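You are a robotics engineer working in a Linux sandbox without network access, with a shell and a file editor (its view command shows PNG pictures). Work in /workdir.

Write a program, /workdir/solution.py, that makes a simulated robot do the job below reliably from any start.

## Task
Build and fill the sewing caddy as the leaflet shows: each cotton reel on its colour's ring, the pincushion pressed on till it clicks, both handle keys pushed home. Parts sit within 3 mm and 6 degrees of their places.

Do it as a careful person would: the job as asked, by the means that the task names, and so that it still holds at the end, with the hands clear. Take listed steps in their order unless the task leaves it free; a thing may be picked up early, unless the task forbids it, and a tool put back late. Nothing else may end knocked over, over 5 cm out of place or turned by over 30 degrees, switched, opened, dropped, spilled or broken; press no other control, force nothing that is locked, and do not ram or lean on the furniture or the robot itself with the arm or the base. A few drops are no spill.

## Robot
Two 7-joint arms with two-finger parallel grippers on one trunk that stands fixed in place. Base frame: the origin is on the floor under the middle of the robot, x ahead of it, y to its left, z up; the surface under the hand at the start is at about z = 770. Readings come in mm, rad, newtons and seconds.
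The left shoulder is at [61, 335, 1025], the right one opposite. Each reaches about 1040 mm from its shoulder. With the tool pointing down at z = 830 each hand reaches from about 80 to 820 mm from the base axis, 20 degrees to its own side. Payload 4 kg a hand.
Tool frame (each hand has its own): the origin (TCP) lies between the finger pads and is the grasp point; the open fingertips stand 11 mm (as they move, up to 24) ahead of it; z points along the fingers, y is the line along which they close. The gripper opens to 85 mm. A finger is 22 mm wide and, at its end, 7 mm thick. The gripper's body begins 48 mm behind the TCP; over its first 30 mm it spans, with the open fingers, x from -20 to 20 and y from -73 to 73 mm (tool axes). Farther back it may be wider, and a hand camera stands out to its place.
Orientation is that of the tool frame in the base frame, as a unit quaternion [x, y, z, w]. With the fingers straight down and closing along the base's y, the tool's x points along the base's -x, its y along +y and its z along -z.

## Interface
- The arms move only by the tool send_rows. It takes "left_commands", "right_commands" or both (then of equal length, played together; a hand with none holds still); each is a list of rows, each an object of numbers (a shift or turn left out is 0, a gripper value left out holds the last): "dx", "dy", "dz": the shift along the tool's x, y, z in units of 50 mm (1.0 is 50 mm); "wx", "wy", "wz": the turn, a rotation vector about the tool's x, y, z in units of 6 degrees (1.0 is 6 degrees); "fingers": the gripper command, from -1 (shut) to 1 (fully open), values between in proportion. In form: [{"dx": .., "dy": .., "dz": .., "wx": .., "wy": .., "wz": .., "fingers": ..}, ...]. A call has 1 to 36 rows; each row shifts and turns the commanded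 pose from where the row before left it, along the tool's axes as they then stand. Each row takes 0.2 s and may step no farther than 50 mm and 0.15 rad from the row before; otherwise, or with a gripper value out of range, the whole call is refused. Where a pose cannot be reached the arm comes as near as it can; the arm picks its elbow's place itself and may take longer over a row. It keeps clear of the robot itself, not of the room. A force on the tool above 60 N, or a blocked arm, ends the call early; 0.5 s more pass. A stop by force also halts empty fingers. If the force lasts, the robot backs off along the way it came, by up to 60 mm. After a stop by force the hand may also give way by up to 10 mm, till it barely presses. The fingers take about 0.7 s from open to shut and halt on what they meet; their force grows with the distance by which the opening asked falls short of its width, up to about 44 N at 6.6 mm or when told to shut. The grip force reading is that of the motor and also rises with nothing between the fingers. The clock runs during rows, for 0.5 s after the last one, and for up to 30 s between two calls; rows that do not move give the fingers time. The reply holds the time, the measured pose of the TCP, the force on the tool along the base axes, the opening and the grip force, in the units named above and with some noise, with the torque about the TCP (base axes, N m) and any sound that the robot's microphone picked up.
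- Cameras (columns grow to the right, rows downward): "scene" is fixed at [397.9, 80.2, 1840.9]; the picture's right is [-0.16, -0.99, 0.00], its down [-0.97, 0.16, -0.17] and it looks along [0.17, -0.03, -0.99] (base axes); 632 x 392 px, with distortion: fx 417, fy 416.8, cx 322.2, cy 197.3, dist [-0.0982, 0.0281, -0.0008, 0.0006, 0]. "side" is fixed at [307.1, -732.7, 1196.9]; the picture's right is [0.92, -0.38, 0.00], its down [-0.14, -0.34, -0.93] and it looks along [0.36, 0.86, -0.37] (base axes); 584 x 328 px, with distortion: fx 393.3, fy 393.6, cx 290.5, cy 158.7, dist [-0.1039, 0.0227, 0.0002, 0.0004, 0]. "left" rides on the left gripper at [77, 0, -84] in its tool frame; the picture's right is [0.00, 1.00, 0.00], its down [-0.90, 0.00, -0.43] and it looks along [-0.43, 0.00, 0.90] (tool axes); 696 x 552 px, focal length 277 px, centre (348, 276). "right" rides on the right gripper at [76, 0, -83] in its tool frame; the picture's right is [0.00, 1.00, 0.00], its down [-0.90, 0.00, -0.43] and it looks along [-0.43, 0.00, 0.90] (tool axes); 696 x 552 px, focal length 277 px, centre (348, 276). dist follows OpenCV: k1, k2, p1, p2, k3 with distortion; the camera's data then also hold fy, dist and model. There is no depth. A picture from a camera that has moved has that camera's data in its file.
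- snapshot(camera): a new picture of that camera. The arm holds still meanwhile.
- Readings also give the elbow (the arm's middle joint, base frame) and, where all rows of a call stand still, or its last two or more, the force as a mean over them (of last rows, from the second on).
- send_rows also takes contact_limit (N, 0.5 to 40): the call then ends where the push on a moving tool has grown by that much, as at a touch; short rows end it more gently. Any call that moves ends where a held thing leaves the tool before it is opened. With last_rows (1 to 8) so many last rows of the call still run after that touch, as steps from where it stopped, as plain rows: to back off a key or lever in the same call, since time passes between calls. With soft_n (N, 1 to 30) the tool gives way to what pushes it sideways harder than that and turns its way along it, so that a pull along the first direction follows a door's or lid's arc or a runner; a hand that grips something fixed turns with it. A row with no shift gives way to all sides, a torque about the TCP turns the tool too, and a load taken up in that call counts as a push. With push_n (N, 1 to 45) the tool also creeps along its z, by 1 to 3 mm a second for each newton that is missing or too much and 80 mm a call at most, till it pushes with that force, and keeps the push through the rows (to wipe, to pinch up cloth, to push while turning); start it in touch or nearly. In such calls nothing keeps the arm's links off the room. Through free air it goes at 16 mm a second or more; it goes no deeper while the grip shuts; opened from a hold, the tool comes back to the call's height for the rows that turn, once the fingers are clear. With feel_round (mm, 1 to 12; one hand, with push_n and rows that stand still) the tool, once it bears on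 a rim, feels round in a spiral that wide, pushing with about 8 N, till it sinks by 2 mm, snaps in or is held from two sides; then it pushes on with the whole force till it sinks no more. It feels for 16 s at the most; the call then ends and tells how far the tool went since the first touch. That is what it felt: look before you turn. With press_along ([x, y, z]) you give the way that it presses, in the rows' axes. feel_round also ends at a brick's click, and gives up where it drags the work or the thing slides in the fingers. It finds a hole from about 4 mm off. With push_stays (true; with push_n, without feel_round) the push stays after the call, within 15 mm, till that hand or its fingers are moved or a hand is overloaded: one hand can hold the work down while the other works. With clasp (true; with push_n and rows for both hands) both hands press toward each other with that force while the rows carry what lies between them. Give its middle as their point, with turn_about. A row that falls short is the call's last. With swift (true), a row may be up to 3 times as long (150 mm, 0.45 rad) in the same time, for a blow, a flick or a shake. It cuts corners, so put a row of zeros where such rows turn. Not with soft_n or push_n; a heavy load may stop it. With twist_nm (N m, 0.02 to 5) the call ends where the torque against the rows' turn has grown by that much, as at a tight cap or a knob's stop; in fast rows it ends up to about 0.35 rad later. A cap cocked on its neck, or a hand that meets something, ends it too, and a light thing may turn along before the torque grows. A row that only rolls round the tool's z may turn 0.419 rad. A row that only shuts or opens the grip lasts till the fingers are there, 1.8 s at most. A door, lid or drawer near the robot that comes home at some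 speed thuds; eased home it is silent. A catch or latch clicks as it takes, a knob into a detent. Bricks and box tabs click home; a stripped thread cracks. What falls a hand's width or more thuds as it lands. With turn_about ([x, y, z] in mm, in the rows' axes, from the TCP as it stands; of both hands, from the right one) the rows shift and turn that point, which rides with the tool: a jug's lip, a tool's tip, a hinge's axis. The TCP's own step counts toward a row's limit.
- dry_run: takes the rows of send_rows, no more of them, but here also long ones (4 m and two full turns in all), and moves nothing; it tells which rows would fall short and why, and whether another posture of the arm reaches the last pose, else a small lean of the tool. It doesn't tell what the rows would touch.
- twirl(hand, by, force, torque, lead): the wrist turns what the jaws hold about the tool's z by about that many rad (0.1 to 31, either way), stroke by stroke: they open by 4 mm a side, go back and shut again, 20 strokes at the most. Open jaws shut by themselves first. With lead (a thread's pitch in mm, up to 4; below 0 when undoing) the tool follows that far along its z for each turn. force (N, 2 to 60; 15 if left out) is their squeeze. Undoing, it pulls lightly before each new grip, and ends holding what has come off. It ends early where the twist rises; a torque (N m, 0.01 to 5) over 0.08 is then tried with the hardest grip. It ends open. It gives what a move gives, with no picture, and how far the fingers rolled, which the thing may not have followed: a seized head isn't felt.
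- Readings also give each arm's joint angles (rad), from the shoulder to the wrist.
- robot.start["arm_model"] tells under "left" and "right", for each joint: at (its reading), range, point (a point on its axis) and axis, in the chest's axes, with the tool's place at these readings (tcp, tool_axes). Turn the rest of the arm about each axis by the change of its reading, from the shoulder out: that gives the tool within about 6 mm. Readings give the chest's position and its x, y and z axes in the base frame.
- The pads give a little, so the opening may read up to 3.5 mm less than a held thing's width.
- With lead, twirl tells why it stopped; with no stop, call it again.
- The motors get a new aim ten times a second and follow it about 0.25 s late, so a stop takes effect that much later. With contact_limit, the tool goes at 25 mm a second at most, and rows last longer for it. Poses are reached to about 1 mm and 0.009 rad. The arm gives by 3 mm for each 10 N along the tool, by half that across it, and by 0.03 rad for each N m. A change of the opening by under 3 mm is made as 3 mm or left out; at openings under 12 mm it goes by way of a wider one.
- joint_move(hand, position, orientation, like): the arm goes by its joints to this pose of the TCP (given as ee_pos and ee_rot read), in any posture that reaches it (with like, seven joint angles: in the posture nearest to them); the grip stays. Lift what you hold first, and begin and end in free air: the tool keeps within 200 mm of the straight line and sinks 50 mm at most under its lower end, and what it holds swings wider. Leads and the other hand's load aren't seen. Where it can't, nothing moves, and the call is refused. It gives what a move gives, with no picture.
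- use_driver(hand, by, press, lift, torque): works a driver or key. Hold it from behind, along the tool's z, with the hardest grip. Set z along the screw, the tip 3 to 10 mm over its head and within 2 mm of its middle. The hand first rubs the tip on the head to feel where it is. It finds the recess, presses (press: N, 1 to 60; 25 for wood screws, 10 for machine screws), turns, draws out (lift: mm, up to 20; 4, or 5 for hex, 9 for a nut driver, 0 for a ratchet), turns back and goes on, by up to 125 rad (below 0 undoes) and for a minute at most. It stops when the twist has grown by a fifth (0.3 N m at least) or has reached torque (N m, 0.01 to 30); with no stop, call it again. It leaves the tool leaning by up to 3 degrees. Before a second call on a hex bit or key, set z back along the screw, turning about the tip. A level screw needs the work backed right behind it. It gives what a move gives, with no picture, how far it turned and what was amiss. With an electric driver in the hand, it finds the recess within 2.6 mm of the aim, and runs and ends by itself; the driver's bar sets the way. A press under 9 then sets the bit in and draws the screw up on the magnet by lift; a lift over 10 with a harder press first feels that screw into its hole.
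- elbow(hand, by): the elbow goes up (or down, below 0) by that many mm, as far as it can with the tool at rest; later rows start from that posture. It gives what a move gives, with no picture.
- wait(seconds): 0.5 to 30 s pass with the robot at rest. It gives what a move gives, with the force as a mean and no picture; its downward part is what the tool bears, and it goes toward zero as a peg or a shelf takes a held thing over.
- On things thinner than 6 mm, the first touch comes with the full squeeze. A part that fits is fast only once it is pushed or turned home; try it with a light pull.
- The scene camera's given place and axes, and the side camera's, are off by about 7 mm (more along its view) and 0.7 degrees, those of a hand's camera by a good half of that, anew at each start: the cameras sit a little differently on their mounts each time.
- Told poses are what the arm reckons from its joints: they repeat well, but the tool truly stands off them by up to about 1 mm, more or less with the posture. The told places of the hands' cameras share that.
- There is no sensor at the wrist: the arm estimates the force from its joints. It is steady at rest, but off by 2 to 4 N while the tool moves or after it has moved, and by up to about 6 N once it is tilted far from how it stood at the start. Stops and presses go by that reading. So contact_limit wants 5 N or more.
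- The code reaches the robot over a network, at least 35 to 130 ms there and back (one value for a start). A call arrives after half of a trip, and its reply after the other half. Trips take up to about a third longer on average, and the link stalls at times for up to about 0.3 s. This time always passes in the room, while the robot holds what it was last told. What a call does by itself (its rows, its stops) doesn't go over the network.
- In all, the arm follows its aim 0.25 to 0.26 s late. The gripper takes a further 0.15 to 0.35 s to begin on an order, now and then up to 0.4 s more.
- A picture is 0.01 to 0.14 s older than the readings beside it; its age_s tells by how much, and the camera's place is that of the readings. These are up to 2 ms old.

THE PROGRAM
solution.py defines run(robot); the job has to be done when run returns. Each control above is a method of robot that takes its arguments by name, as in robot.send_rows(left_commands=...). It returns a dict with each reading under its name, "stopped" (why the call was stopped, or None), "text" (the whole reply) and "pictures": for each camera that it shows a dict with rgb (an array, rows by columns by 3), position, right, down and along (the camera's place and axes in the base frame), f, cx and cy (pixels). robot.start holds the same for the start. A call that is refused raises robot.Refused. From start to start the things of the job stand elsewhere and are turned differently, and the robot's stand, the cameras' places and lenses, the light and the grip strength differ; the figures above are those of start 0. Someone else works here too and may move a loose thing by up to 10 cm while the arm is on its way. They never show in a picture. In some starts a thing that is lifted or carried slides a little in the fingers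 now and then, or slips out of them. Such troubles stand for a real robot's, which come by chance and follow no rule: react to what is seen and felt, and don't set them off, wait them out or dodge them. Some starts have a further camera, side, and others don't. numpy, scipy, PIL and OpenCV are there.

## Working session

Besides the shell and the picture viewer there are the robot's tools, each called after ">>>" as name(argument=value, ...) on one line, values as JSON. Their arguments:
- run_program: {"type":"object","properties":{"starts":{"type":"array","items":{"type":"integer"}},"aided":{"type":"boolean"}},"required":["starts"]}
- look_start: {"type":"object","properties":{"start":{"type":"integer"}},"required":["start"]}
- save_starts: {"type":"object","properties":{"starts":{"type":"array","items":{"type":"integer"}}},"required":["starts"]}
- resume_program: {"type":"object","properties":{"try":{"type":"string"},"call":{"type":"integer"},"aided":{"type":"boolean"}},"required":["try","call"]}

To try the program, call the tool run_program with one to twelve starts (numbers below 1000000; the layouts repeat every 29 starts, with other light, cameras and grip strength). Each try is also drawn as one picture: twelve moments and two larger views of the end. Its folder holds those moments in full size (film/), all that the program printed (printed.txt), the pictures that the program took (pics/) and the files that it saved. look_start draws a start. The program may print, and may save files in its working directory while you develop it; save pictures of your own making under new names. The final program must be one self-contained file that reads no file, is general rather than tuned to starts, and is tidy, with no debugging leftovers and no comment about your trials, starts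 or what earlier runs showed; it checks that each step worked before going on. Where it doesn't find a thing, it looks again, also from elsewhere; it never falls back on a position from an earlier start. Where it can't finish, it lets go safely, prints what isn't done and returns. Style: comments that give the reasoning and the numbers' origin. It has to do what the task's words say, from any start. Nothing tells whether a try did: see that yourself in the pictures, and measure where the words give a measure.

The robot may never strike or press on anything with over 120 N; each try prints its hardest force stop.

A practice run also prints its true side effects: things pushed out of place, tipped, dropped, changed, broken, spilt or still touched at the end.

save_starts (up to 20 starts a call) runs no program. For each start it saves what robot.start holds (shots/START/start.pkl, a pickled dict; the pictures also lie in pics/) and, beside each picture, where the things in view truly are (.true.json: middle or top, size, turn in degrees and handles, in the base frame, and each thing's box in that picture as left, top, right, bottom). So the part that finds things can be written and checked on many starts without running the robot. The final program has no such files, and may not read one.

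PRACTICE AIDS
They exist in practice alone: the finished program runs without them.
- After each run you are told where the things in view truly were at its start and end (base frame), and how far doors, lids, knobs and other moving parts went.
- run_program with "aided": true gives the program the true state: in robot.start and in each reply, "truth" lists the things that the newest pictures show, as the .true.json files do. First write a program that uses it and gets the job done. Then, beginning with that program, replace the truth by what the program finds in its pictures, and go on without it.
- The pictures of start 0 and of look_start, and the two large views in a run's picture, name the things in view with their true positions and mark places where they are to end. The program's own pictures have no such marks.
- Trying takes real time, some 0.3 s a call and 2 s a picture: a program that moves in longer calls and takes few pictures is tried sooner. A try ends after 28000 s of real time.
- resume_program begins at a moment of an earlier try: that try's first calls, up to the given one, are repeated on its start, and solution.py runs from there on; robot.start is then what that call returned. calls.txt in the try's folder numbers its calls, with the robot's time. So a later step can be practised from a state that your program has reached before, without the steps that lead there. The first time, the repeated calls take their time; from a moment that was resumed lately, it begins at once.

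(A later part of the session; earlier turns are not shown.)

```bash
cd /workdir; cat src/c_vision.py src/b_kit.py
```

```text
# ---------------------------------------------------------------- seeing

class Thing:
    """Something with a pose.  It rides on its parent: a rack, the base, a hand or nothing."""

    def __init__(self, name, shape, local, parent=None):
        self.name, self.shape, self.local, self.parent = name, shape, local, parent
        self.known = False
        self.doubted = False    # a picture missed it, but a second look found it nowhere else

    @property
    def pose(self):
        return self.local if self.parent is None else self.parent.pose @ self.local

    def put(self, pose, parent):
        self.parent = parent
        self.local = pose if parent is None else inverse(parent.pose) @ pose

    def solids(self):
        return self.shape.solids.at(self.pose)

    def skin(self):
        return carry(self.pose, self.shape.skin)

    def middle(self):
        return carry(self.pose, self.shape.middle)


@dataclass
class Sighting:
    """Where the edge samples of one thing were found in one picture."""
    view: "View"
    thing: Thing
    points: np.ndarray      # in the thing's frame
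    found: np.ndarray       # pixels
    normals: np.ndarray
    strength: np.ndarray    # 0 where there is no edge, 1 for a clear one


class Camera:
    """A hand camera at a tool pose.  Its own pose has x to the right, y down and z along the view."""

    parent = None

    def __init__(self, arm, tool_pose, robot):
        self.arm, self.tool, self.robot = arm, tool_pose, robot
        self.local = tool_pose @ arm.mount
        self.focal, self.centre, self.size = arm.lens

    @property
    def pose(self):
        return self.local

    @property
    def eye(self):
        return self.local[:3, 3]

    def project(self, points):
        seen = (points - self.eye) @ self.local[:3, :3]
        return seen[..., :2] / np.maximum(seen[..., 2:], 1) * self.focal + self.centre

    def shows(self, points, solids):
        pixels = self.project(points)
        shown = np.all((pixels > 5) & (pixels < self.size - 6), 1)
        shown[shown] = ~solids.hide(self.eye, points[shown])
        # The robot's outline is a strong edge of its own: keep 1 mm off it.
        shown[shown] = ~self.robot.hide(self.eye, points[shown], grow=1.0)
        return shown

    def visible_edges(self, thing, solids):
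        points, ways = thing.shape.samples(thing.pose, self.eye)
        # An edge that points at the camera has no direction in the picture.
        shown = self.shows(points, solids) & (np.abs(np.sum(unit(points - self.eye) * ways, 1)) < 0.97)
        return points[shown], ways[shown]


class View(Camera):
    """The picture that a hand's camera takes now."""

    def __init__(self, arm):
        super().__init__(arm, arm.pose, arm.solids() + arm.other.solids())
        rgb = arm.robot.snapshot(camera=arm.side)["pictures"][arm.side]["rgb"]
        self.rgb = rgb  #dev
        rgb = np.minimum(rgb / np.percentile(rgb, 99.8), 1).astype(np.float32)
        self.lab = cv2.GaussianBlur(cv2.cvtColor(rgb, cv2.COLOR_RGB2Lab), (0, 0), 0.6)
        keep_view(self)  #dev

    @staticmethod
    def read(image, pixels):
        pixels = pixels.astype(np.float32)
        return cv2.remap(image, pixels[..., 0], pixels[..., 1], cv2.INTER_LINEAR)

    def sight(self, thing, solids, reach):
        """Looks across each edge sample, up to reach pixels either way, for a step in colour."""
        points, ways = self.visible_edges(thing, solids)
        if not len(points):
            return None
        pixels = self.project(points)
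        along = unit(self.project(points + 0.1 * ways) - pixels)
        normals = np.column_stack([-along[:, 1], along[:, 0]])
        offsets = np.arange(-reach - 1, reach + 1.01, 0.25)
        across = pixels[:, None] + normals[:, None] * offsets[:, None]
        profile = sum(self.read(self.lab, across + k * along[:, None]) for k in (-1.5, -0.5, 0.5, 1.5))
        slope = np.linalg.norm(profile[:, 6:] - profile[:, :-6], axis=2) / 6    # Lab per pixel
        before, here, after, offsets = slope[:, :-2], slope[:, 1:-1], slope[:, 2:], offsets[4:-4]
        peaks = np.where((here >= after) & (here > before), here, 0)
        best = np.arange(len(points)), np.argmax(peaks * np.exp(-0.7 * (offsets / reach) ** 2), 1)
        bend = np.minimum(before[best] - 2 * here[best] + after[best], -1e-6)
        offset = offsets[best[1]] + 0.125 * np.clip((before[best] - after[best]) / bend, -1, 1)
        # Wood grain and noise stay under about 1.2 a pixel; a plain edge has 5 or more.
        strength = np.clip((peaks[best] - 1.2) / 4, 0, 1)
        return Sighting(self, thing, carry(inverse(thing.pose), points),
                        pixels + normals * offset[:, None], normals, strength)

    def colour(self, points, solids):
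        """The median Lab colour of those of the points that are in sight, or None."""
        points = points[self.shows(points, solids)]
        return np.median(self.read(self.lab, self.project(points)[None])[0], 0) if len(points) > 3 else None

    def edge_field(self, point, blur, known):
        """Each pixel's edge as a vector at twice its angle, so that either contrast counts alike.

        It is blurred by so many mm at the point.  Left out are the known things' own edges and
        whatever of the robot is nearer than the point.
        """
        depth = carry(inverse(self.pose), point)[2]
        gx, gy = (cv2.Sobel(self.lab, cv2.CV_32F, *order, scale=0.125) for order in ((1, 0), (0, 1)))
        vector = np.dstack([np.sum(gx * gx - gy * gy, 2), np.sum(2 * gx * gy, 2)])
        power = np.linalg.norm(vector, axis=2, keepdims=True)
        vector *= np.clip((np.sqrt(power) - 1) / 4, 0, 1) / (power + 1e-6)
        coarse = np.stack(np.meshgrid(*[np.arange(2, n, 4) for n in self.size]), -1)
        rays = np.dstack([(coarse - self.centre) / self.focal, np.ones(coarse.shape[:2])])
        covered = self.robot.hide(self.eye, carry(self.pose, depth * rays.reshape(-1, 3)), grow=2.0)
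        mask = cv2.resize(covered.reshape(coarse.shape[:2]).astype(np.uint8), tuple(self.size))
        solids = solids_of(known)
        for points, ways in (self.visible_edges(thing, solids) for thing in known):
            for a, b in zip(self.project(points - 4 * ways), self.project(points + 4 * ways)):
                cv2.line(mask, tuple(a.round().astype(int)), tuple(b.round().astype(int)), 1, 3)
        vector[mask > 0] = 0
        return cv2.GaussianBlur(vector, (0, 0), max(0.8, blur * self.focal / math.dist(self.eye, point)))

    def agreement(self, edges, points, ways):
        """How far an edge field has edges along these ways at these points, from -1 to 1."""
        pixels = self.project(points)
        vectors = self.read(edges, pixels)
        x, y = np.moveaxis(unit(self.project(points + ways) - pixels), -1, 0)
        return (vectors[..., 0] * (y * y - x * x) - vectors[..., 1] * 2 * x * y).astype(np.float32)


@dataclass
class Freedom:
    """Lets a fit move things or views together, by about shift (mm) and turn (degrees).

    Both hold for the three axes of pivot, a frame given in the members' own.
    """
    members: list
    shift: tuple
    turn: tuple
    pivot: np.ndarray = field(default_factory=frame)
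    moved: np.ndarray = field(default_factory=lambda: np.zeros(6))

    def spread(self):
        return np.concatenate([np.ones(3) * self.shift, np.ones(3) * np.radians(self.turn)]) + 1e-6

    def move(self, step):
        self.moved = self.moved + step
        for member in self.members:
            member.local = member.local @ self.pivot @ twist(step) @ inverse(self.pivot)


def solids_of(things):
    return joined(thing.solids() for thing in things)


def misfit(sighting):
    """The samples' places, their distances (pixels) from the edges and those distances' slopes."""
    view, normals = sighting.view, sighting.normals
    points = carry(sighting.thing.pose, sighting.points)
    seen = (points - view.eye) @ view.pose[:3, :3]
    errors = np.sum((view.project(points) - sighting.found) * normals, 1)
    slopes = np.column_stack([normals, -np.sum(normals * seen[:, :2], 1) / seen[:, 2]])
    return points, errors, (slopes * view.focal / seen[:, 2:]) @ view.pose[:3, :3].T


def fit(views, things, freedoms, scene, reaches=(4, 2, 1.25)):
    """Moves what the freedoms allow until the things' edges lie on those in the pictures.

    The scene's things may hide edges.
    """
    spread = np.concatenate([freedom.spread() for freedom in freedoms])
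    for reach in reaches:
        solids = solids_of(scene)
        sightings = [view.sight(thing, solids, reach) for view in views for thing in things]
        for _ in range(4):
            normal = np.diag(spread ** -2)
            pull = np.concatenate([freedom.moved for freedom in freedoms]) / spread ** 2
            for sighting in filter(None, sightings):
                points, errors, slopes = misfit(sighting)
                jacobian = np.zeros((len(points), len(freedoms), 6))
                for k, freedom in enumerate(freedoms):
                    for member, sign in ((sighting.view, -1), (sighting.thing, 1), (sighting.thing.parent, 1)):
                        if member in freedom.members:
                            pivot = member.pose @ freedom.pivot
                            jacobian[:, k, :3] += sign * slopes @ pivot[:3, :3]
                            jacobian[:, k, 3:] += sign * np.cross(points - pivot[:3, 3], slopes) @ pivot[:3, :3]
                jacobian = jacobian.reshape(len(points), -1)
                # A sample is good to half a pixel; a Cauchy weight sets stray edges aside.
                weights = sighting.strength / (1 + (errors / (0.3 * reach)) ** 2) / 0.5 ** 2
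                normal += (jacobian.T * weights) @ jacobian
                pull += jacobian.T @ (weights * errors)
            for freedom, step in zip(freedoms, -np.linalg.solve(normal, pull).reshape(-1, 6)):
                freedom.move(step)


@dataclass
class Match:
    score: float    # the share of the visible edge samples that the pictures bear out
    count: int      # their number

    @property
    def evidence(self):
        """By how many standard deviations the score beats chance, which gives 0.3 +- 0.4 a sample."""
        return math.sqrt(self.count) * (self.score - 0.3) / 0.4

    def __repr__(self): return "%.2f/%d" % (self.score, self.count)  #dev


def match(views, things, scene):
    solids = solids_of(scene)
    sightings = filter(None, [view.sight(thing, solids, 1.5) for view in views for thing in things])
    borne = [np.minimum(2 * s.strength, 1) * np.exp(-(misfit(s)[1] / 0.9) ** 2) for s in sightings]
    borne = np.concatenate(borne + [[]])
    return Match(float(borne.mean()) if len(borne) else 0.0, len(borne))


def choose(views, group, poses, scene, *play):
    """Fits group[0] from each of the poses and leaves it at the best; the rest ride on it."""
    thing, best = group[0], None
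    for pose in poses:
        thing.put(pose, thing.parent)
        fit(views, group, [Freedom([thing], *play)], scene)
        found = match(views, group, scene)
        if best is None or found.evidence > best[0].evidence:
            best = found, thing.local
    found, thing.local = best
    return found


def lengthwise(thing):
    """The thing's pose shifted along its length, of which its long edges say nothing."""
    along = np.eye(3)[np.argmax(np.ptp(thing.shape.skin, axis=0))]
    return [thing.pose @ frame(*shift * along) for shift in sorted(range(-21, 22, 3), key=abs)]


def search(fields, group, plane, rest, span, step, yaws, count):
    """The likeliest poses of group[0] as it slides and turns in a plane, the best first.

    The poses tried are plane @ frame(x, y, yaw=yaw) @ rest with x and y within span; the rest of
    the group rides on the first.  The fields are pairs of a view and its edge field.
    """
    thing, before = group[0], group[0].local
    thing.put(plane @ rest, thing.parent)
    radius = max(np.linalg.norm(carry(inverse(plane) @ t.pose, t.shape.skin)[:, :2], axis=1).max() for t in group)
    cells, border = np.ceil(np.array(span) / step).astype(int), math.ceil(radius / step) + 1
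    grid = np.stack(np.meshgrid(*[np.arange(-n, n + 1) * step for n in cells + border], 0, indexing="ij"), -1)
    grid = carry(plane, grid[:, :, 0])
    scores = np.zeros((len(yaws), *(2 * cells + 1)), np.float32)
    for view, edges in fields:
        maps = {}
        for score, yaw in zip(scores, yaws):
            thing.put(plane @ frame(yaw=yaw) @ rest, thing.parent)
            points, ways = map(np.vstack, zip(*[t.shape.samples(t.pose, view.eye) for t in group]))
            shown = np.flatnonzero(~solids_of(group).hide(view.eye, points))
            shown = shown[::len(shown) // 250 + 1]
            places = np.round(carry(inverse(plane), points[shown]) / step).astype(int)
            # One map for each height over the plane and each edge direction; a sample's part in
            # the score of all places is then a shifted copy of its map.
            for (i, j, level), way in zip(places, np.round(3 * ways[shown] @ plane[:3, :3])):
                way = max(tuple(way), tuple(-way))
                if (level, way) not in maps:
                    maps[level, way] = view.agreement(edges, grid + level * step * plane[:3, 2], plane[:3, :3] @ way)
                score += maps[level, way][border + i:, border + j:][:score.shape[0], :score.shape[1]] / len(shown)
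    thing.local = before
    poses = []
    for _ in range(count):
        k, i, j = np.unravel_index(np.argmax(scores), scores.shape)
        poses.append(plane @ frame((i - cells[0]) * step, (j - cells[1]) * step, yaw=yaws[k]) @ rest)
        scores[max(k - 2, 0):k + 3, max(i - 3, 0):i + 4, max(j - 3, 0):j + 4] = -np.inf
    return poses


def likeliest(fields, thing, moves):
    """The thing's pose after that one of the moves with which the edge fields agree best."""
    turns, scores = moves[:, :3, :3].transpose(0, 2, 1), np.zeros(len(moves))
    for view, edges in fields:
        points, ways = view.visible_edges(thing, thing.solids())
        if len(points):
            scores += view.agreement(edges, points @ turns + moves[:, None, :3, 3], ways @ turns).sum(1)
    return moves[np.argmax(scores)] @ thing.pose


def leanings(thing, middle, eye):
    """The moves after which a thing looks from the eye as it does now, but needn't lie flat.

    Middle is a level frame in the thing's middle.  The ends of its x axis slide along their
    lines of sight.
    """
    half = np.ptp(carry(inverse(middle), thing.skin())[:, 0]) / 2
    rises = np.arange(-33, 46, 3.0)[:, None]
    near, far = (end + rises * (eye - end) / (eye - end)[2] for end in carry(middle, [(-half, 0, 0), (half, 0, 0)]))
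    near, far = np.repeat(near, len(rises), 0), np.tile(far, (len(rises), 1))
    along = unit(far - near)
    across = unit(np.cross(UP, along))
    moves = np.tile(np.eye(4), (len(along), 1, 1))
    moves[:, :3] = np.stack([along, across, np.cross(along, across), (near + far) / 2], -1)
    return moves @ inverse(middle)


def slantings(foot):
    """The moves that tip a standing thing about its foot, by up to 45 degrees, and sink it a little."""
    slants = np.radians(np.arange(-32, 32.1, 2))
    return np.array([foot @ twist([0, 0, -sunk, x, y, 0]) @ inverse(foot)
                     for x in slants for y in slants for sunk in (1, 6)])


# ---------------------------------------------------------------- shapes
# An edge is a list of samples: place (3 numbers) and direction (3 numbers).

def line(a, b):
    a, b = np.array(a, float), np.array(b, float)
    length = np.linalg.norm(b - a)
    # Samples keep off the corners, where the picture's edge bends.
    trim = min(2.0, 0.3 * length) / length
    along = np.linspace(trim, 1 - trim, max(2, round(1.6 * length ** 0.6)))[:, None]
    return np.hstack([a + along * (b - a), np.tile((b - a) / length, (len(along), 1))])


def outline(corners):
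    return np.vstack([line(a, b) for a, b in zip(corners, corners[1:] + corners[:1])])


def rectangle(x0, x1, y0, y1, z):
    return outline([(x0, y0, z), (x1, y0, z), (x1, y1, z), (x0, y1, z)])


def block(x0, x1, y0, y1, z0, z1):
    posts = [line((x, y, z0), (x, y, z1)) for x in (x0, x1) for y in (y0, y1)]
    return np.vstack(posts + [rectangle(x0, x1, y0, y1, z) for z in (z0, z1)])


def circle(radius, z, x=0.0, y=0.0):
    angles = np.linspace(0, 2 * np.pi, round(8 + 1.2 * radius), endpoint=False)
    cos, sin, zero = np.cos(angles), np.sin(angles), 0 * angles
    return np.column_stack([x + radius * cos, y + radius * sin, z + zero, -sin, cos, zero])


def band(*circles):
    """Points on circles that are given as (radius, z)."""
    return np.vstack([circle(*ring)[:, :3] for ring in circles])


@dataclass(eq=False)
class Shape:
    """What a thing looks like and the room it takes, in its own frame."""
    solids: Solids
    edges: list
    flanks: list = field(default_factory=list)    # round sides: (radius, z, radius, z)
    domes: list = field(default_factory=list)     # ellipsoids: (radius, half height, z)

    def __post_init__(self):
        self.edges = np.vstack(self.edges)
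        self.skin = self.solids.skin(4.0)
        self.middle = (self.skin.min(0) + self.skin.max(0)) / 2

    def samples(self, pose, eye):
        """Edge samples in the room, with the outlines of round sides as the eye sees them."""
        edges = [self.edges]
        x, y, z = carry(inverse(pose), eye)
        for r0, z0, r1, z1 in self.flanks:
            # A cone's outline lies where the eye's tangents touch it at the eye's own height.
            share = (r0 + (r1 - r0) * (z - z0) / (z1 - z0)) / math.hypot(x, y)
            for side in (-1, 1) if abs(share) < 0.85 else ():
                angle = math.atan2(y, x) + side * math.acos(share)
                cos, sin = math.cos(angle), math.sin(angle)
                edges.append(line((r0 * cos, r0 * sin, z0), (r1 * cos, r1 * sin, z1)))
        for radius, half, middle in self.domes:
            # Scaled to a ball of radius 1, a dome's outline is a circle.
            scale = np.array([radius, radius, half])
            seen = np.array([x, y, z - middle]) / scale
            ring = circle(radius, 0) / [radius, radius, 1, 1, 1, 1]
            axes = strut((0, 0, 0), seen, 1, 1).poses[0, :3, :3].T
            points = (ring[:, :3] @ axes * math.sqrt(1 - 1 / (seen @ seen)) + seen / (seen @ seen)) * scale
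            edges.append(np.hstack([points + middle * UP, unit(ring[:, 3:] @ axes * scale)]))
        edges = np.vstack(edges)
        return carry(pose, edges[:, :3]), edges[:, 3:] @ pose[:3, :3].T


# The kit's dimensions, measured in close pictures of it.  A part's frame lies in the middle of
# its foot with z up; that of the base or of a rack in the middle of its top face.
RING_X, RING_Y = (96, 48, 0, -48, -96), 47.0
POST_Y, POCKET_FLOOR, MORTISE_X, SLOT_X = -36.4, -16.0, 122.2, 36.3
SHOULDER_Z = 120 - 26    # an upright's shoulders over the base: its length less the mortise's depth

BASE = Shape(
    box(-140, 140, -78, 78, -36, -16) + box(-140, 140, -4.1, 78, -17, 0)
    + box(-140, 140, -78, -68.7, -17, 0) + box(104, 140, -78, 0, -17, 0)
    + box(-140, -104, -78, 0, -17, 0)
    + joined(cylinder(4.2, -17, top, x, POST_Y) for x, top in ((71, 14), (0, -1), (-71, -8.5))),
    [block(-140, 140, -78, 78, -36, 0), rectangle(-104, 104, -68.7, -4.1, 0)]
    + [circle(radius, 0, x, RING_Y) for x in RING_X for radius in (20.5, 12.3)]
    + [rectangle(x - 7.2, x + 7.2, -17.3, 16.7, 0) for x in (-MORTISE_X, MORTISE_X)])

REEL_RACK = Shape(box(-110, 110, -130, 130, -24, 0), [block(-110, 110, -130, 130, -24, 0)])
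WOOD_RACK = Shape(
    box(-100, 100, -130, 130, -26, 0) + box(44, 92, -86, -74, 0, 10) + box(44, 92, 74, 86, 0, 10),
    [block(-100, 100, -130, 130, -26, 0)]
    + [rectangle(x - 7.2, x + 7.2, 68, 102, 0) for x in (-70, -10)])

DIVIDER = Shape(box(-2.5, 2.5, -36.5, 36.5, 0, 36), [block(-2.5, 2.5, -36.5, 36.5, 0, 36)])
RIBBON = Shape(cylinder(22.2, 0, 2) + cylinder(21.2, 1, 23) + cylinder(22.2, 22, 24),
               [circle(*ring) for ring in ((22.2, 0), (21.2, 2), (21.2, 22), (22.2, 24), (6.2, 0), (6.2, 24))],
               [(21.2, 2, 21.2, 22)])
THIMBLE = Shape(cylinder(9.6, 0, 8) + cylinder(8.4, 7, 16) + cylinder(6.8, 15, 23),
                [circle(10.2, 0), circle(6.8, 23)], [(10.2, 0, 7.8, 21)])
CUSHION = Shape(cylinder(19.5, 0, 2) + cylinder(21.4, 0.8, 24.5) + cylinder(18, 24, 38) + cylinder(10, 37, 43.5),
                [circle(21.4, 0.8), circle(21.4, 24.5), circle(4.4, 0)], [(21.4, 0.8, 21.4, 24.5)], [(21, 14.2, 30)])
# Where to read the colour of its cloth and of its wooden foot.
CLOTH, FOOT = band((18.1, 31), (13, 38.1), (10.1, 40)), band((21.5, 12), (14, -0.1))
# Only its rounded ends tell how far along a pin lies, so their outlines count twice.
PIN = Shape(cylinder(3, 1.2, 83.8), [np.empty((0, 6))], [(3, 2, 3, 83)], [(2.8, 1.3, 1.3), (2.8, 1.3, 83.7)] * 2)
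REEL = Shape(cylinder(15, 0.5, 5) + cylinder(13.7, 0, 52) + cylinder(15, 47, 51.5),
             [circle(*ring) for ring in ((15, 0.8), (13.7, 5), (13.7, 47), (15, 51.2), (5.5, 0), (5.5, 52))],
             [(13.7, 5, 13.7, 47)])
# Where to read the colour of a ring, round a reel's seat, and that of a reel's thread.
RING, THREAD = band((16.4, 0)), band((13.8, 15), (13.8, 28))
UPRIGHT = Shape(
    box(-6, 6, -16, 16, 0, 120) + box(-6, 6, -10, 10, 119, 150),
    [rectangle(-6, 6, -16, 16, 0), rectangle(-4.5, 4.5, -8.5, 8.5, 150)]
    + [line((x, y, 0), (x, y, 120)) for x in (-6, 6) for y in (-16, 16)]
    + [line((x, y, 120), (x, y, 148)) for x in (-6, 6) for y in (-10, 10)]
    + [rectangle(-6, 6, 10 * side, 16 * side, 120) for side in (-1, 1)]
    + [outline([(x, -4.3, 132), (x, 4.3, 132), (x, 4.3, 138.5), (x, -4.3, 138.5)]) for x in (-6, 6)])
BAR = Shape(box(-148, 148, -17, 17, 0, 12),
            [block(-148, 148, -17, 17, 0, 12)]
            + [rectangle(x - 6.3, x + 6.3, -10.3, 10.3, 12) for x in (-122, 122)])
# The key's frame lies under the middle of its head; the shank points along x.
KEY = Shape(box(-8, 8, -8, 8, 0, 15) + box(7, 28, -4, 4, 0, 6) + box(27, 32, -2.5, 2.5, 1.5, 4.5),
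            [block(-8, 8, -8, 8, 0, 15), line((32, -2.5, 3), (32, 2.5, 3))]
            + [line((8, y, z), (28, y, z)) for y in (-4, 4) for z in (0, 6)])


def fingertip(width):
    """How far the fingertips stand ahead of the TCP: 11 mm open, 24 shut, on a 57.5 mm link."""
    return math.sqrt(57.5 ** 2 - (width / 2 - 5.7) ** 2) - 33


def hand_solids(width):
    """The gripper at this opening with its cameras and the wrist, in the tool frame."""
    pad, tip = width / 2, fingertip(width)
    swing = math.radians(40) - math.asin((pad - 5.7) / 57.5)
    crank = 30.6 + 31.7 * math.cos(swing - 0.12), -83.5 + 31.7 * math.sin(swing - 0.12)
    parts = [box(-15, 15, -17, 17, -70, -48), box(-15, 15, -37, 37, -105, -58),
             cylinder(38, -150, -102), cylinder(42, -330, -149), box(-56, -33, -16, 16, -125, -82),
             box(62, 100, -14, 14, -118, -86), box(38, 70, -8, 8, -128, -104),
             box(38, 84, -47, 47, -168, -135)]
    for side in (-1, 1):
        knuckle = np.array([0, side * (pad + 25.5), tip - 51])
        elbow = np.array([0, side * crank[0], crank[1]])
        overhang = 4 * unit(knuckle - elbow)
        parts += [box(-11, 11, side * pad, side * (pad + 7), tip - 37.5, tip),
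                  box(-7.5, 7.5, side * (pad + 6), side * (pad + 13), tip - 45, tip - 6),
                  strut((0, side * (pad + 10), tip - 33), knuckle, 7.5, 6),
                  strut(knuckle + overhang, elbow - overhang, 13.5, 6),
                  strut(elbow, (0, side * 30.6, -83.5), 8, 6),
                  strut((0, side * (pad + 7.5), tip - 40), (0, side * 13.2, -77.5), 19.5, 6)]
    return joined(parts)
```

```bash
cd /workdir; cat src/h_job.py; cat src/z_dev.py
```

```text
# ---------------------------------------------------------------- putting it together

PATIENCE = 3000    # seconds: three times as long as the job takes without trouble


class Job(Bench):

    def approach(self, part, plan):
        """Brings the open hand over the part, looking twice; returns False if things have moved."""
        arm, opening = plan.arm, plan.grasp.width + plan.grasp.play
        grip = part.pose @ plan.grasp.pose
        looks = [arm.facing(part.middle(), heading_of(grip), tilt_of(grip) + more, away)
                 for more in (0, 15) for away in (200, 240, 280, 330)]
        look = next((pose for pose in looks if self.free(arm, pose)), None)
        if look is not None:
            self.travel(arm, look, opening)
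            if not self.review([View(arm)], part):
                return False
        self.travel(arm, self.clear_of(part, part.pose @ plan.grasp.pose, opening), opening)
        return self.review([View(arm)], part)

    def clear_of(self, part, pose, opening):
        """The hand's pose, raised till the fingertips are 12 mm over the part."""
        tips = carry(pose, [(x, 0, fingertip(opening)) for x in (-11, 11)])
        return shifted(pose, (part.skin()[:, 2].max() - tips[:, 2].min() + 12) * UP)

    def fetch(self, part):
        """Picks the part up with a grasp that also serves at its seat, or at a spot on the way.

        If it has fallen among other things, it may have to be drawn out, or one of those set aside.
        """
        plan = self.plan(part, part.pose, part.rest, self.seating(part)) or self.plan_relay(part)
        if plan is None:
            other = self.blocker(part)
            log("blocker", other and other.name)  #dev
            if other and other.rest.steady:
                plan = self.plan(other, other.pose, other.rest, self.clearing(other, other.rest))
            if plan is None:
                return self.drag(part)
            part = other
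        part.put(plan.pick, part.parent)
        log("plan", part.name, plan.arm.side, "tilt", round(tilt_of(part.pose @ plan.grasp.pose)), "w", plan.grasp.width, "cost", round(plan.cost, 1), "head", round(heading_of(part.pose @ plan.grasp.pose)), "" if plan.target.seated else "RELAY")  #dev
        if self.approach(part, plan):
            part.origin, part.target, part.attempts = (part.pose, part.rest), plan.target, 0
            self.take(plan.arm, part, plan.grasp)

    def drag(self, part):
        """Draws a loose part out of a corner, with the shut fingertips on its top."""
        shift = self.way_out(part)
        log("DRAG", part.name, shift)  #dev
        if shift is None:
            part.phantoms.append(part.middle())
            part.lose()
            raise Stuck(f"no hand can take the {part.name} as it lies")
        top = frame(*part.middle()[:2], part.skin()[:, 2].max())
        arm, pose = self.handle(part, [top @ frame(yaw=yaw) for yaw in range(0, 360, 15)],
                                grasps([0], 0, 0, 0, tilts=range(-10, 21, 5)), shift)
        self.travel(arm, shifted(pose, 15 * UP), 0)
        part.lose()
        if arm.move(shifted(pose, -8 * UP), step=1, contact_limit=6):
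            arm.move(shifted(arm.pose, 1.3 * shift), step=3, contact_limit=12)
        arm.move(shifted(arm.pose, 25 * UP))

    def take(self, arm, part, grasp):
        """Lowers the open hand over the part, grips it and lifts it clear."""
        grip = part.pose @ grasp.pose
        thin = grasp.low < 2 and part.rest is not part.kind.rests[0]
        if arm.move(shifted(grip, 4 * UP), contact_limit=10) or arm.settle(shifted(grip, 2 * thin * UP), 0.8):
            if distance(arm.pose, grip) > 4:
                arm.balked.append(grip)
                raise Trouble(f"the fingers met something on their way to the {part.name}")
            arm.move(shifted(arm.pose, 0.5 * UP))
        elif thin:
            # The fingertips feel for the top under a thin part, and back off by what closing adds.
            ahead = fingertip(grasp.width) - fingertip(arm.width)
            arm.move(shifted(grip, -(ahead + 7) * UP), step=1, contact_limit=6)
            arm.move(shifted(arm.pose, (ahead + 0.5) * UP))
        arm.grip(0)
        width = arm.width
        log("GRIP", part.name, width, (arm.pose - grip)[:3, 3])  #dev
        if not -4 < width - grasp.width < 2.5:
            arm.grip(grasp.width + grasp.play)
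            arm.move(self.clear_of(part, arm.pose, arm.width), step=8)
            part.phantoms.append(part.middle())
            part.lose()
            raise Trouble(f"the fingers closed to {width:.1f} mm on the {part.name}")
        # The pads centre the part and square it to themselves; only their own plane is left open.
        offset = (inverse(arm.pose) @ grip)[:3, 3] * [1, 0, 1]
        part.local, part.parent = shifted(inverse(grasp.pose), offset), arm
        arm.load, arm.hold = part, width
        part.clicked = arm.clicked = arm.other.clicked = False
        picked(arm)  #dev
        obstacles = self.obstacles()
        lift = next((z for z in range(25, 75, 5) if obstacles.gap(part.skin() + z * UP) > 12), 75)
        arm.move(shifted(arm.pose, lift * UP), step=6)

    def deliver(self, part):
        """Offers the held part to its seat; if this grasp won't do for that, sets it down."""
        arm = part.parent
        grasp = Grasp(inverse(part.local), arm.hold)
        planned = [part.target] if not part.target.seated else [self.seating(part)] if part.attempts < 4 else []
        rests = sorted(part.kind.rests, key=lambda rest: not rest.steady)
        others = (self.clearing(part, rest, shorts) for shorts in ((0, 3), (8, 15)) for rest in rests)
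        for target in itertools.chain(planned, others):
            # The planned margin has to absorb how the part really lies in the fingers.
            target.margin = -0.3
            landing = self.landing(arm, part, grasp, target)
            if landing:
                break
        else:
            raise Stuck(f"there is no place to put the {part.name}")
        seat = inverse(self.base.pose) @ landing.goal
        # Where the arm can, it stops 15 mm higher still, in case the part has slid down in the fingers.
        hover = landing.hover @ grasp.pose
        self.travel(arm, shifted(hover, 15 * UP) if arm.room(shifted(hover, 15 * UP))[0] > 12 else hover)
        self.line_up(arm, part, target.seated)
        goal = self.base.pose @ seat if target.seated else landing.goal
        before, now = landing.goal @ grasp.pose, goal @ inverse(part.local)
        if distance(before, now) > 8 or angle_between(before, now) > 4:
            return
        part.attempts += 1
        if not target.seated:
            self.set_down(arm, part, goal, target.rest, landing.short)
        elif part.shape is KEY:
            self.slide(arm, part, goal, landing.short)
        else:
            self.lower(arm, part, goal, landing.short)

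    def let_go(self, arm, part, pose, parent, rest):
        arm.load = None
        part.put(pose, parent)
        part.rest = rest
        arm.grip(arm.width + 7)
        arm.move(self.clear_of(part, arm.pose, arm.width), step=8)

    def set_down(self, arm, part, goal, rest, short):
        down = goal @ inverse(part.local)
        arm.move(shifted(down, (short + 8) * UP), contact_limit=8)
        arm.move(shifted(down, (short or -4) * UP), step=1.5, contact_limit=5)
        self.let_go(arm, part, shifted(goal, (part.pose - goal)[:3, 3] * [1, 1, 0]), None, rest)

    def lower(self, arm, part, goal, short):
        """Lowers the held part into its hole or onto its post, and pushes it home."""
        travel = part.kind.travel

        def over(height):
            return part.short_of(goal, height) @ inverse(part.local)

        def height():
            return (part.pose - goal)[2, 3]

        def give_up(what):
            arm.move(shifted(arm.pose, max(travel + HOVER - height(), HOVER) * UP), step=6)
            raise Trouble(f"the {part.name} {what}")

        # Slowly through the mouth, so that a miss ends gently.
        mouth = over(travel - 3)
        (arm.move(over(travel + 7), contact_limit=8) or arm.settle(over(travel + 3))
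         or arm.follow(between(arm.pose, mouth, 1.2, 3) + between(mouth, over(short - 1), 4, 3), contact_limit=6))
        log("DOWN", part.name, part.attempts, (part.pose - goal)[:3, 3], "short", short)  #dev
        if height() > travel + 2.5:
            give_up("met something over its seat")
        if height() > short + 3:
            # A firmer push takes it off a chamfer.  After a miss, the hand also feels round.
            arm.press(-UP, 12, rows=3)
            if height() > travel - 3 and part.attempts > 1:
                arm.press(-UP, 10, feel_round=3)
            log("CAUGHT", (part.pose - goal)[:3, 3])  #dev
            if height() > travel - 3:
                give_up("missed its seat")
            arm.move(shifted(arm.pose, (short - 1 - height()) * UP), step=4, contact_limit=12)
        # The cushion's catch takes 15 to 25 N; the other parts only have to reach the bottom.
        for force in () if short else (20, 27) if part.shape is CUSHION else (9,):
            if not arm.clicked:
                arm.press(-UP, force)
                log("PRESSED", part.name, force, height(), arm.force)  #dev
        if part.shape is not CUSHION and part.attempts < 3 and not -6 < height() < short + travel / 2:
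            give_up("has caught on the way down" if height() > 0 else "has slid in the fingers")
        self.let_go(arm, part, self.base.pose @ part.seat, self.base, part.kind.rests[0])

    def slide(self, arm, key, goal, short):
        """Sets the held key on the bar and slides it into the tenon as far as the fingers can go."""
        travel = key.kind.travel

        def before(back, height):
            return goal @ frame(-back, 0, height) @ inverse(key.local)

        # The hole's floor is flush with the bar, so a touch on the bar gives the height.
        (arm.move(before(travel + 3, 7), contact_limit=8) or arm.settle(before(travel + 3, 3))
         or arm.move(before(travel + 3, -3), step=0.8, contact_limit=6))
        level = (key.pose - goal)[2, 3] + 0.2
        arm.settle(before(travel + 1, level))
        arm.move(before(short, level), step=1.5, contact_limit=7)
        back = -(inverse(goal) @ key.pose)[0, 3]
        log("SLID", key.attempts, "level", level, (inverse(goal) @ key.pose)[:3, 3], "short", short, arm.force)  #dev
        # The first 4 mm of the shank taper; past them it is in the hole.
        if back > travel - 5:
            arm.move(before(travel + 5, level))
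            arm.move(before(travel + 5, HOVER))
            raise Trouble("the key missed its hole")
        self.let_go(arm, key, key.short_of(goal, back), self.base, key.kind.rests[0])

    def handle(self, part, poses, offered, stroke=(0, 0, 0)):
        """The easiest of the grasps, in any of the poses, for either hand, as (arm, tool pose).

        The hand needs room there and at the end of the stroke.
        """
        best, obstacles = None, self.obstacles(part)
        obstacles += obstacles.at(inverse(frame(*stroke)))
        for grasp, arm in itertools.product(offered, self.arms):
            tools = np.array(poses) @ grasp.pose
            found = self.stance(arm, tools, frame(z=30) @ tools, grasp.width, obstacles, 0.5)
            cost = found and found[0] + awkwardness(tools[0]) + distance(arm.pose, tools[0]) / 200
            if found and (best is None or cost < best[0]):
                best = cost, arm, tools[found[1]]
        if best is None:
            raise Trouble(f"no hand can get at the {part.name}")
        return best[1:]

    def push(self, part, proud):
        """Presses on the top of a part that isn't quite down, or hasn't clicked."""
        # A post stands out of a reel or the ribbon spool: the fingertips go on either side of it.
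        opening = 14 if part.shape in (REEL, RIBBON) else 0
        offered = grasps([0, 90], opening, part.shape.skin[:, 2].max() + proud, 0, tilts=range(-15, 31, 5))
        arm, pose = self.handle(part, self.seating(part).goals, offered)
        self.travel(arm, shifted(pose, 15 * UP), opening)
        arm.move(shifted(pose, -(proud + 3) * UP), step=2, contact_limit=7)
        for force in (22, 30, 38) if part.shape is CUSHION else (14,):
            if not arm.clicked:
                arm.press(-UP, force, rows=6)
                log("PUSHED", part.name, force, (arm.pose - pose)[2, 3] + proud, arm.force)  #dev
        arm.move(shifted(pose, 20 * UP))

    def pinch(self, key, proud):
        """Squeezes the key's head and the tenon together; a push from one side would shift the caddy."""
        # Head and tenon together are 28 mm thick; the shank, 6 mm high, passes under the fingertips.
        span = 28 + proud + 9
        offered = grasps([90, -90], span, 7.8, 4, (6 - proud / 2, 0), tilts=range(-40, 81, 5))
        arm, pose = self.handle(key, [self.base.pose @ key.seat], offered)
        out = key.pose[:3, 0]
        self.travel(arm, shifted(pose, 26 * UP), span)
        if arm.move(shifted(pose, 4 * UP), contact_limit=8) or arm.settle(pose, 0.8):
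            if distance(arm.pose, pose) > 3:
                arm.balked.append(pose)
                raise Trouble("the fingers met something on their way to the key's head")
        # As the fingers close, the hand moves out so that the outer one stays just off the tenon.
        for width in np.linspace(span, 32, math.ceil((span - 32) / 5) + 1)[1:]:
            shift = (span - width) / 2 - 2.5
            arm.follow([shifted(pose, shift * out) @ frame(z=fingertip(span) - fingertip(width))] * 3, width)
        arm.grip(0)
        width = arm.width
        log("PINCH", width, arm.force)  #dev
        arm.grip(max(width, 28) + 8)
        arm.move(shifted(arm.pose, 28 * UP))
        key.local = key.seat
        if not 25 < width < 29.5:
            raise Trouble(f"key and tenon together measure {width:.1f} mm")

    def confirm(self, part):
        """Checks that a part is home, and sees to it if it isn't quite."""
        def clicked():
            part.clicked |= part.shape is CUSHION and any(arm.clicked for arm in self.arms)
            return part.clicked

        proud = 0 if clicked() else self.proudness(part)
        if (proud >= 2 or part.shape in (KEY, CUSHION)) and not clicked():
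            (self.pinch if part.shape is KEY else self.push)(part, max(proud, 0))
            # Pressed home, it may seem a millimetre farther off before it counts as stuck.
            proud = 0 if clicked() else self.proudness(part) - 1
        if proud >= 2:
            # It is taken out again, but not a cushion that may have caught: that would lift the base.
            if part.shape is not KEY and (part.shape is not CUSHION or proud > 5):
                part.put(part.pose, None)
            raise Trouble(f"the {part.name} won't go home")
        part.local, part.done = part.seat, True

    def recoil(self):
        """After trouble, lifts any hand that is down among the things."""
        for arm in self.arms:
            if self.obstacles().gap(carry(arm.pose, self.hand_skin(arm.width))) < 10:
                arm.move(shifted(arm.pose, 30 * UP), contact_limit=15)

    def complete(self, part):
        """Works on a part, each turn doing what the state of things asks for, till it is home or stuck."""
        troubles, troubled = 0, False
        for arm in self.arms:
            arm.balked.clear()
        for thing in self.things:
            thing.doubted = False
        for _ in range(60):
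            if self.arms[0].clock > PATIENCE:
                raise Trouble(f"there is no end to the trouble with the {part.name}")
            held = self.arms[0].load or self.arms[1].load
            lost = next((other for other in self.parts if not other.known), None)
            try:
                if troubled:
                    troubled = False
                    self.recoil()
                if held:
                    self.deliver(held)
                elif lost:
                    self.seek(lost)
                elif part.parent is self.base:
                    self.confirm(part)
                else:
                    self.fetch(part)
            except (Trouble, self.robot.Refused) as trouble:
                print("Trouble:", trouble)
                log_trouble(self, trouble)  #dev
                troubles, troubled = troubles + 1, True
                if troubles >= 10 or isinstance(trouble, Stuck):
                    break
            if part.done:
                return
        self.unload()
        self.recoil()

    def inspect(self):
        """Looks the whole caddy over; a part that the pictures don't show in its seat isn't done."""
        views = list(filter(None, [self.glance(arm, carry(self.base.pose, 40 * UP), 0, 20, 330) for arm in self.arms]))
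        self.measure(self.base, views)
        for part in self.parts:
            found = choose(views, [part], [part.pose], self.things, *FITTED)
            part.local, part.done = part.seat, found.score > 0.25 or found.count < 25
            log("FINAL", part.name, found) if found.score < 0.4 and found.count > 10 else 0  #dev

    def build(self):
        self.survey()
        for step in self.steps:
            # The far seats first, so that no finished part is in the way to them.
            # One that is stuck gets further turns when the others have made room.
            for part in sorted(step, key=lambda part: -(self.base.pose @ part.seat)[0, 3]) * 3:
                if not part.done:
                    log("=====", part.name)  #dev
                    self.complete(part)
            if not all(part.done for part in step) and give_way(self, step): continue  #dev
            if not all(part.done for part in step):
                raise Trouble(f"the step with the {step[0].name} can't be finished")
        if not all(part.done for part in self.parts): return  #dev
        self.inspect()
        for part in self.parts:
            if not part.done:
                self.complete(part)

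    def unload(self):
        """Lets go of anything still held, on whatever is under it."""
        for arm in self.arms:
            try:
                if arm.load:
                    arm.move(shifted(arm.pose, -300 * UP), contact_limit=6)
                    self.let_go(arm, arm.load, arm.load.pose, None, arm.load.rest)
            except Trouble as trouble:
                print("Trouble:", trouble)

    def finish(self):
        self.unload()
        for arm in sorted(self.arms, key=lambda arm: arm.pose[0, 3]) * 2:
            try:
                self.withdraw(arm)
            except Trouble as trouble:
                print("Trouble:", trouble)


def run(robot):
    job = Job(robot)
    try:
        job.build()
    except Exception as trouble:    # whatever it is, the hands still have to let go and draw back
        print("Stopped:", trouble)
        log(traceback.format_exc())  #dev
    job.finish()
    missing = [part.name for part in job.parts if not part.done]
    print("Not done: " + ", ".join(missing) if missing else "The caddy is built and filled.")
    log_end(job)  #dev


import pickle, time, traceback
np.set_printoptions(suppress=True, precision=2, linewidth=250)
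_T0 = time.time()
_VIEWS = []
_CALLS = [0]
def log(*a):
    with open('log.txt', 'a') as f: print(*[round(x, 2) if isinstance(x, float) else x for x in a], file=f)
def show(T):
    return "(%.2f %.2f %.2f | %.2f %.2f %.2f)" % (*T[:3, 3], *Rotation.from_matrix(T[:3, :3]).as_euler('ZYX', degrees=True))
def log_send(arm, reply):
    rows, options = arm.noted
    goal = getattr(arm, 'goal', None); arm.goal = None
    extra = [l for l in reply['text'].split('\n') if not l.startswith(('left_', 'right_', 'chest', 'time_s', 'left joints', 'right joints'))]
    err = '' if goal is None else 'err %s %.2f' % ((arm.pose - goal)[:3, 3].round(1), angle_between(arm.pose, goal))
    r, w, e = arm.posture(arm.pose)
    extra = [x.replace("the force on the tool changed by as much as was asked; the commanded pose now lies on the row's line, as far along as the tool got", 'CONTACT') for x in extra]
    log('   .', _CALLS[0], arm.side[0], len(rows), {k: v for k, v in options.items() if k != 'press_along'} or '', arm.pose[:3, 3].round(1), err, 'F', arm.force, 'w', arm.width, reply[arm.side + '_grasp_force'],
        'room %.0f elb %.0f' % (r[0], np.linalg.norm(e[0] - arm.elbow)), 'q', np.round(arm.joints, 1), 't', reply['time_s'], '%.0f' % (time.time() - _T0), extra or '')
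def keep_view(view):
    view.number = len(_VIEWS); _VIEWS.append(1)
    log('   view', view.number, view.arm.side)
    pickle.dump(dict(call=_CALLS[0], tool=view.tool, local=view.local, side=view.arm.side, width=view.arm.width,
                     robot=(view.robot.poses, view.robot.halves, view.robot.rounds)), open('v%03d.pkl' % view.number, 'wb'))
_SHAPES = {id(v): k for k, v in list(globals().items()) if isinstance(v, Shape)}
def keep_state(job, views, part):
    T = [job.base, *job.racks, *job.parts]
    pickle.dump(dict(views=[(v.number, v.local) for v in views], part=T.index(part), table=TABLE, fixed=(job.fixed.poses, job.fixed.halves, job.fixed.rounds),
                     arms=[dict(mount=a.mount, hold=a.hold, load=T.index(a.load) if a.load else None, clicked=a.clicked) for a in job.arms],
                     more=[dict(known=t.known, **(dict(done=t.done, seat=t.seat, rest=t.kind.rests.index(t.rest), tint=t.tint, origin=t.origin and (t.origin[0], t.kind.rests.index(t.origin[1]))) if isinstance(t, Part) else {})) for t in T],
                     things=[(t.name, _SHAPES[id(t.shape)], t.pose, T.index(t.parent) if t.parent in T else getattr(t.parent, 'side', None)) for t in T]),
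                open('s%03d.pkl' % views[0].number if views else 'x%03d.pkl' % _CALLS[0], 'wb'))
def log_trouble(job, trouble):
    log('TROUBLE', trouble, 'call', _CALLS[0])
    keep_state(job, [], job.parts[0])
def log_end(job):
    log('RESULT', [p.name for p in job.parts if not p.done])
def give_way(job, step):
    for p in step:
        if not p.done:
            log('GAVE UP', p.name)
            if not p.known: p.put(frame(0, 2000, 0), None); p.known = True
    return step[0].shape not in (UPRIGHT, BAR)
DROP = {}
PATIENCE = 2400
_RNG = [None]
def picked(arm):
    part = arm.load
    if _RNG[0] is None: _RNG[0] = np.random.default_rng(int(abs(arm.robot.start['left_ee_pos'][0] * 10 + arm.robot.start['pictures']['left']['position'][1] * 100)))
    arm.countdown = None
    if not hasattr(part, 'tested'):
        part.tested = True
        if _RNG[0].random() < DROP.get(part.name, 0): arm.countdown = int(_RNG[0].integers(2, 17))
_send = Arm.send
def _dropping(arm, rows, **options):
    n = getattr(arm, 'countdown', None)
    if n is None or not arm.load or options: arm.countdown = None; return _send(arm, rows, **options)
    if n >= len(rows): arm.countdown -= len(rows); return _send(arm, rows, **options)
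    arm.countdown = None
    rows = [dict(r) for r in rows[:n + 2]]; rows[n]['fingers'] = min((arm.hold + 8) / 42.5 - 1, 1.0)
    log('DROPPING', arm.load.name, n)
    _send(arm, rows + [{}] * 2)
    return _send(arm, [{'fingers': -1}])
Arm.send = _dropping
class _Counted:
    def __init__(self, robot): self._r = robot
    def __getattr__(self, k):
        f = getattr(self._r, k)
        if k in ('start', 'Refused'): return f
        def g(*a, **kw):
            _CALLS[0] += 1
            return f(*a, **kw)
        return g
_run = run
def run(robot):
    try: _run(_Counted(robot))
    except Exception:
        log(traceback.format_exc()); print(traceback.format_exc()[-600:])
    log('END real', time.time() - _T0, 'cpu', time.process_time())
```

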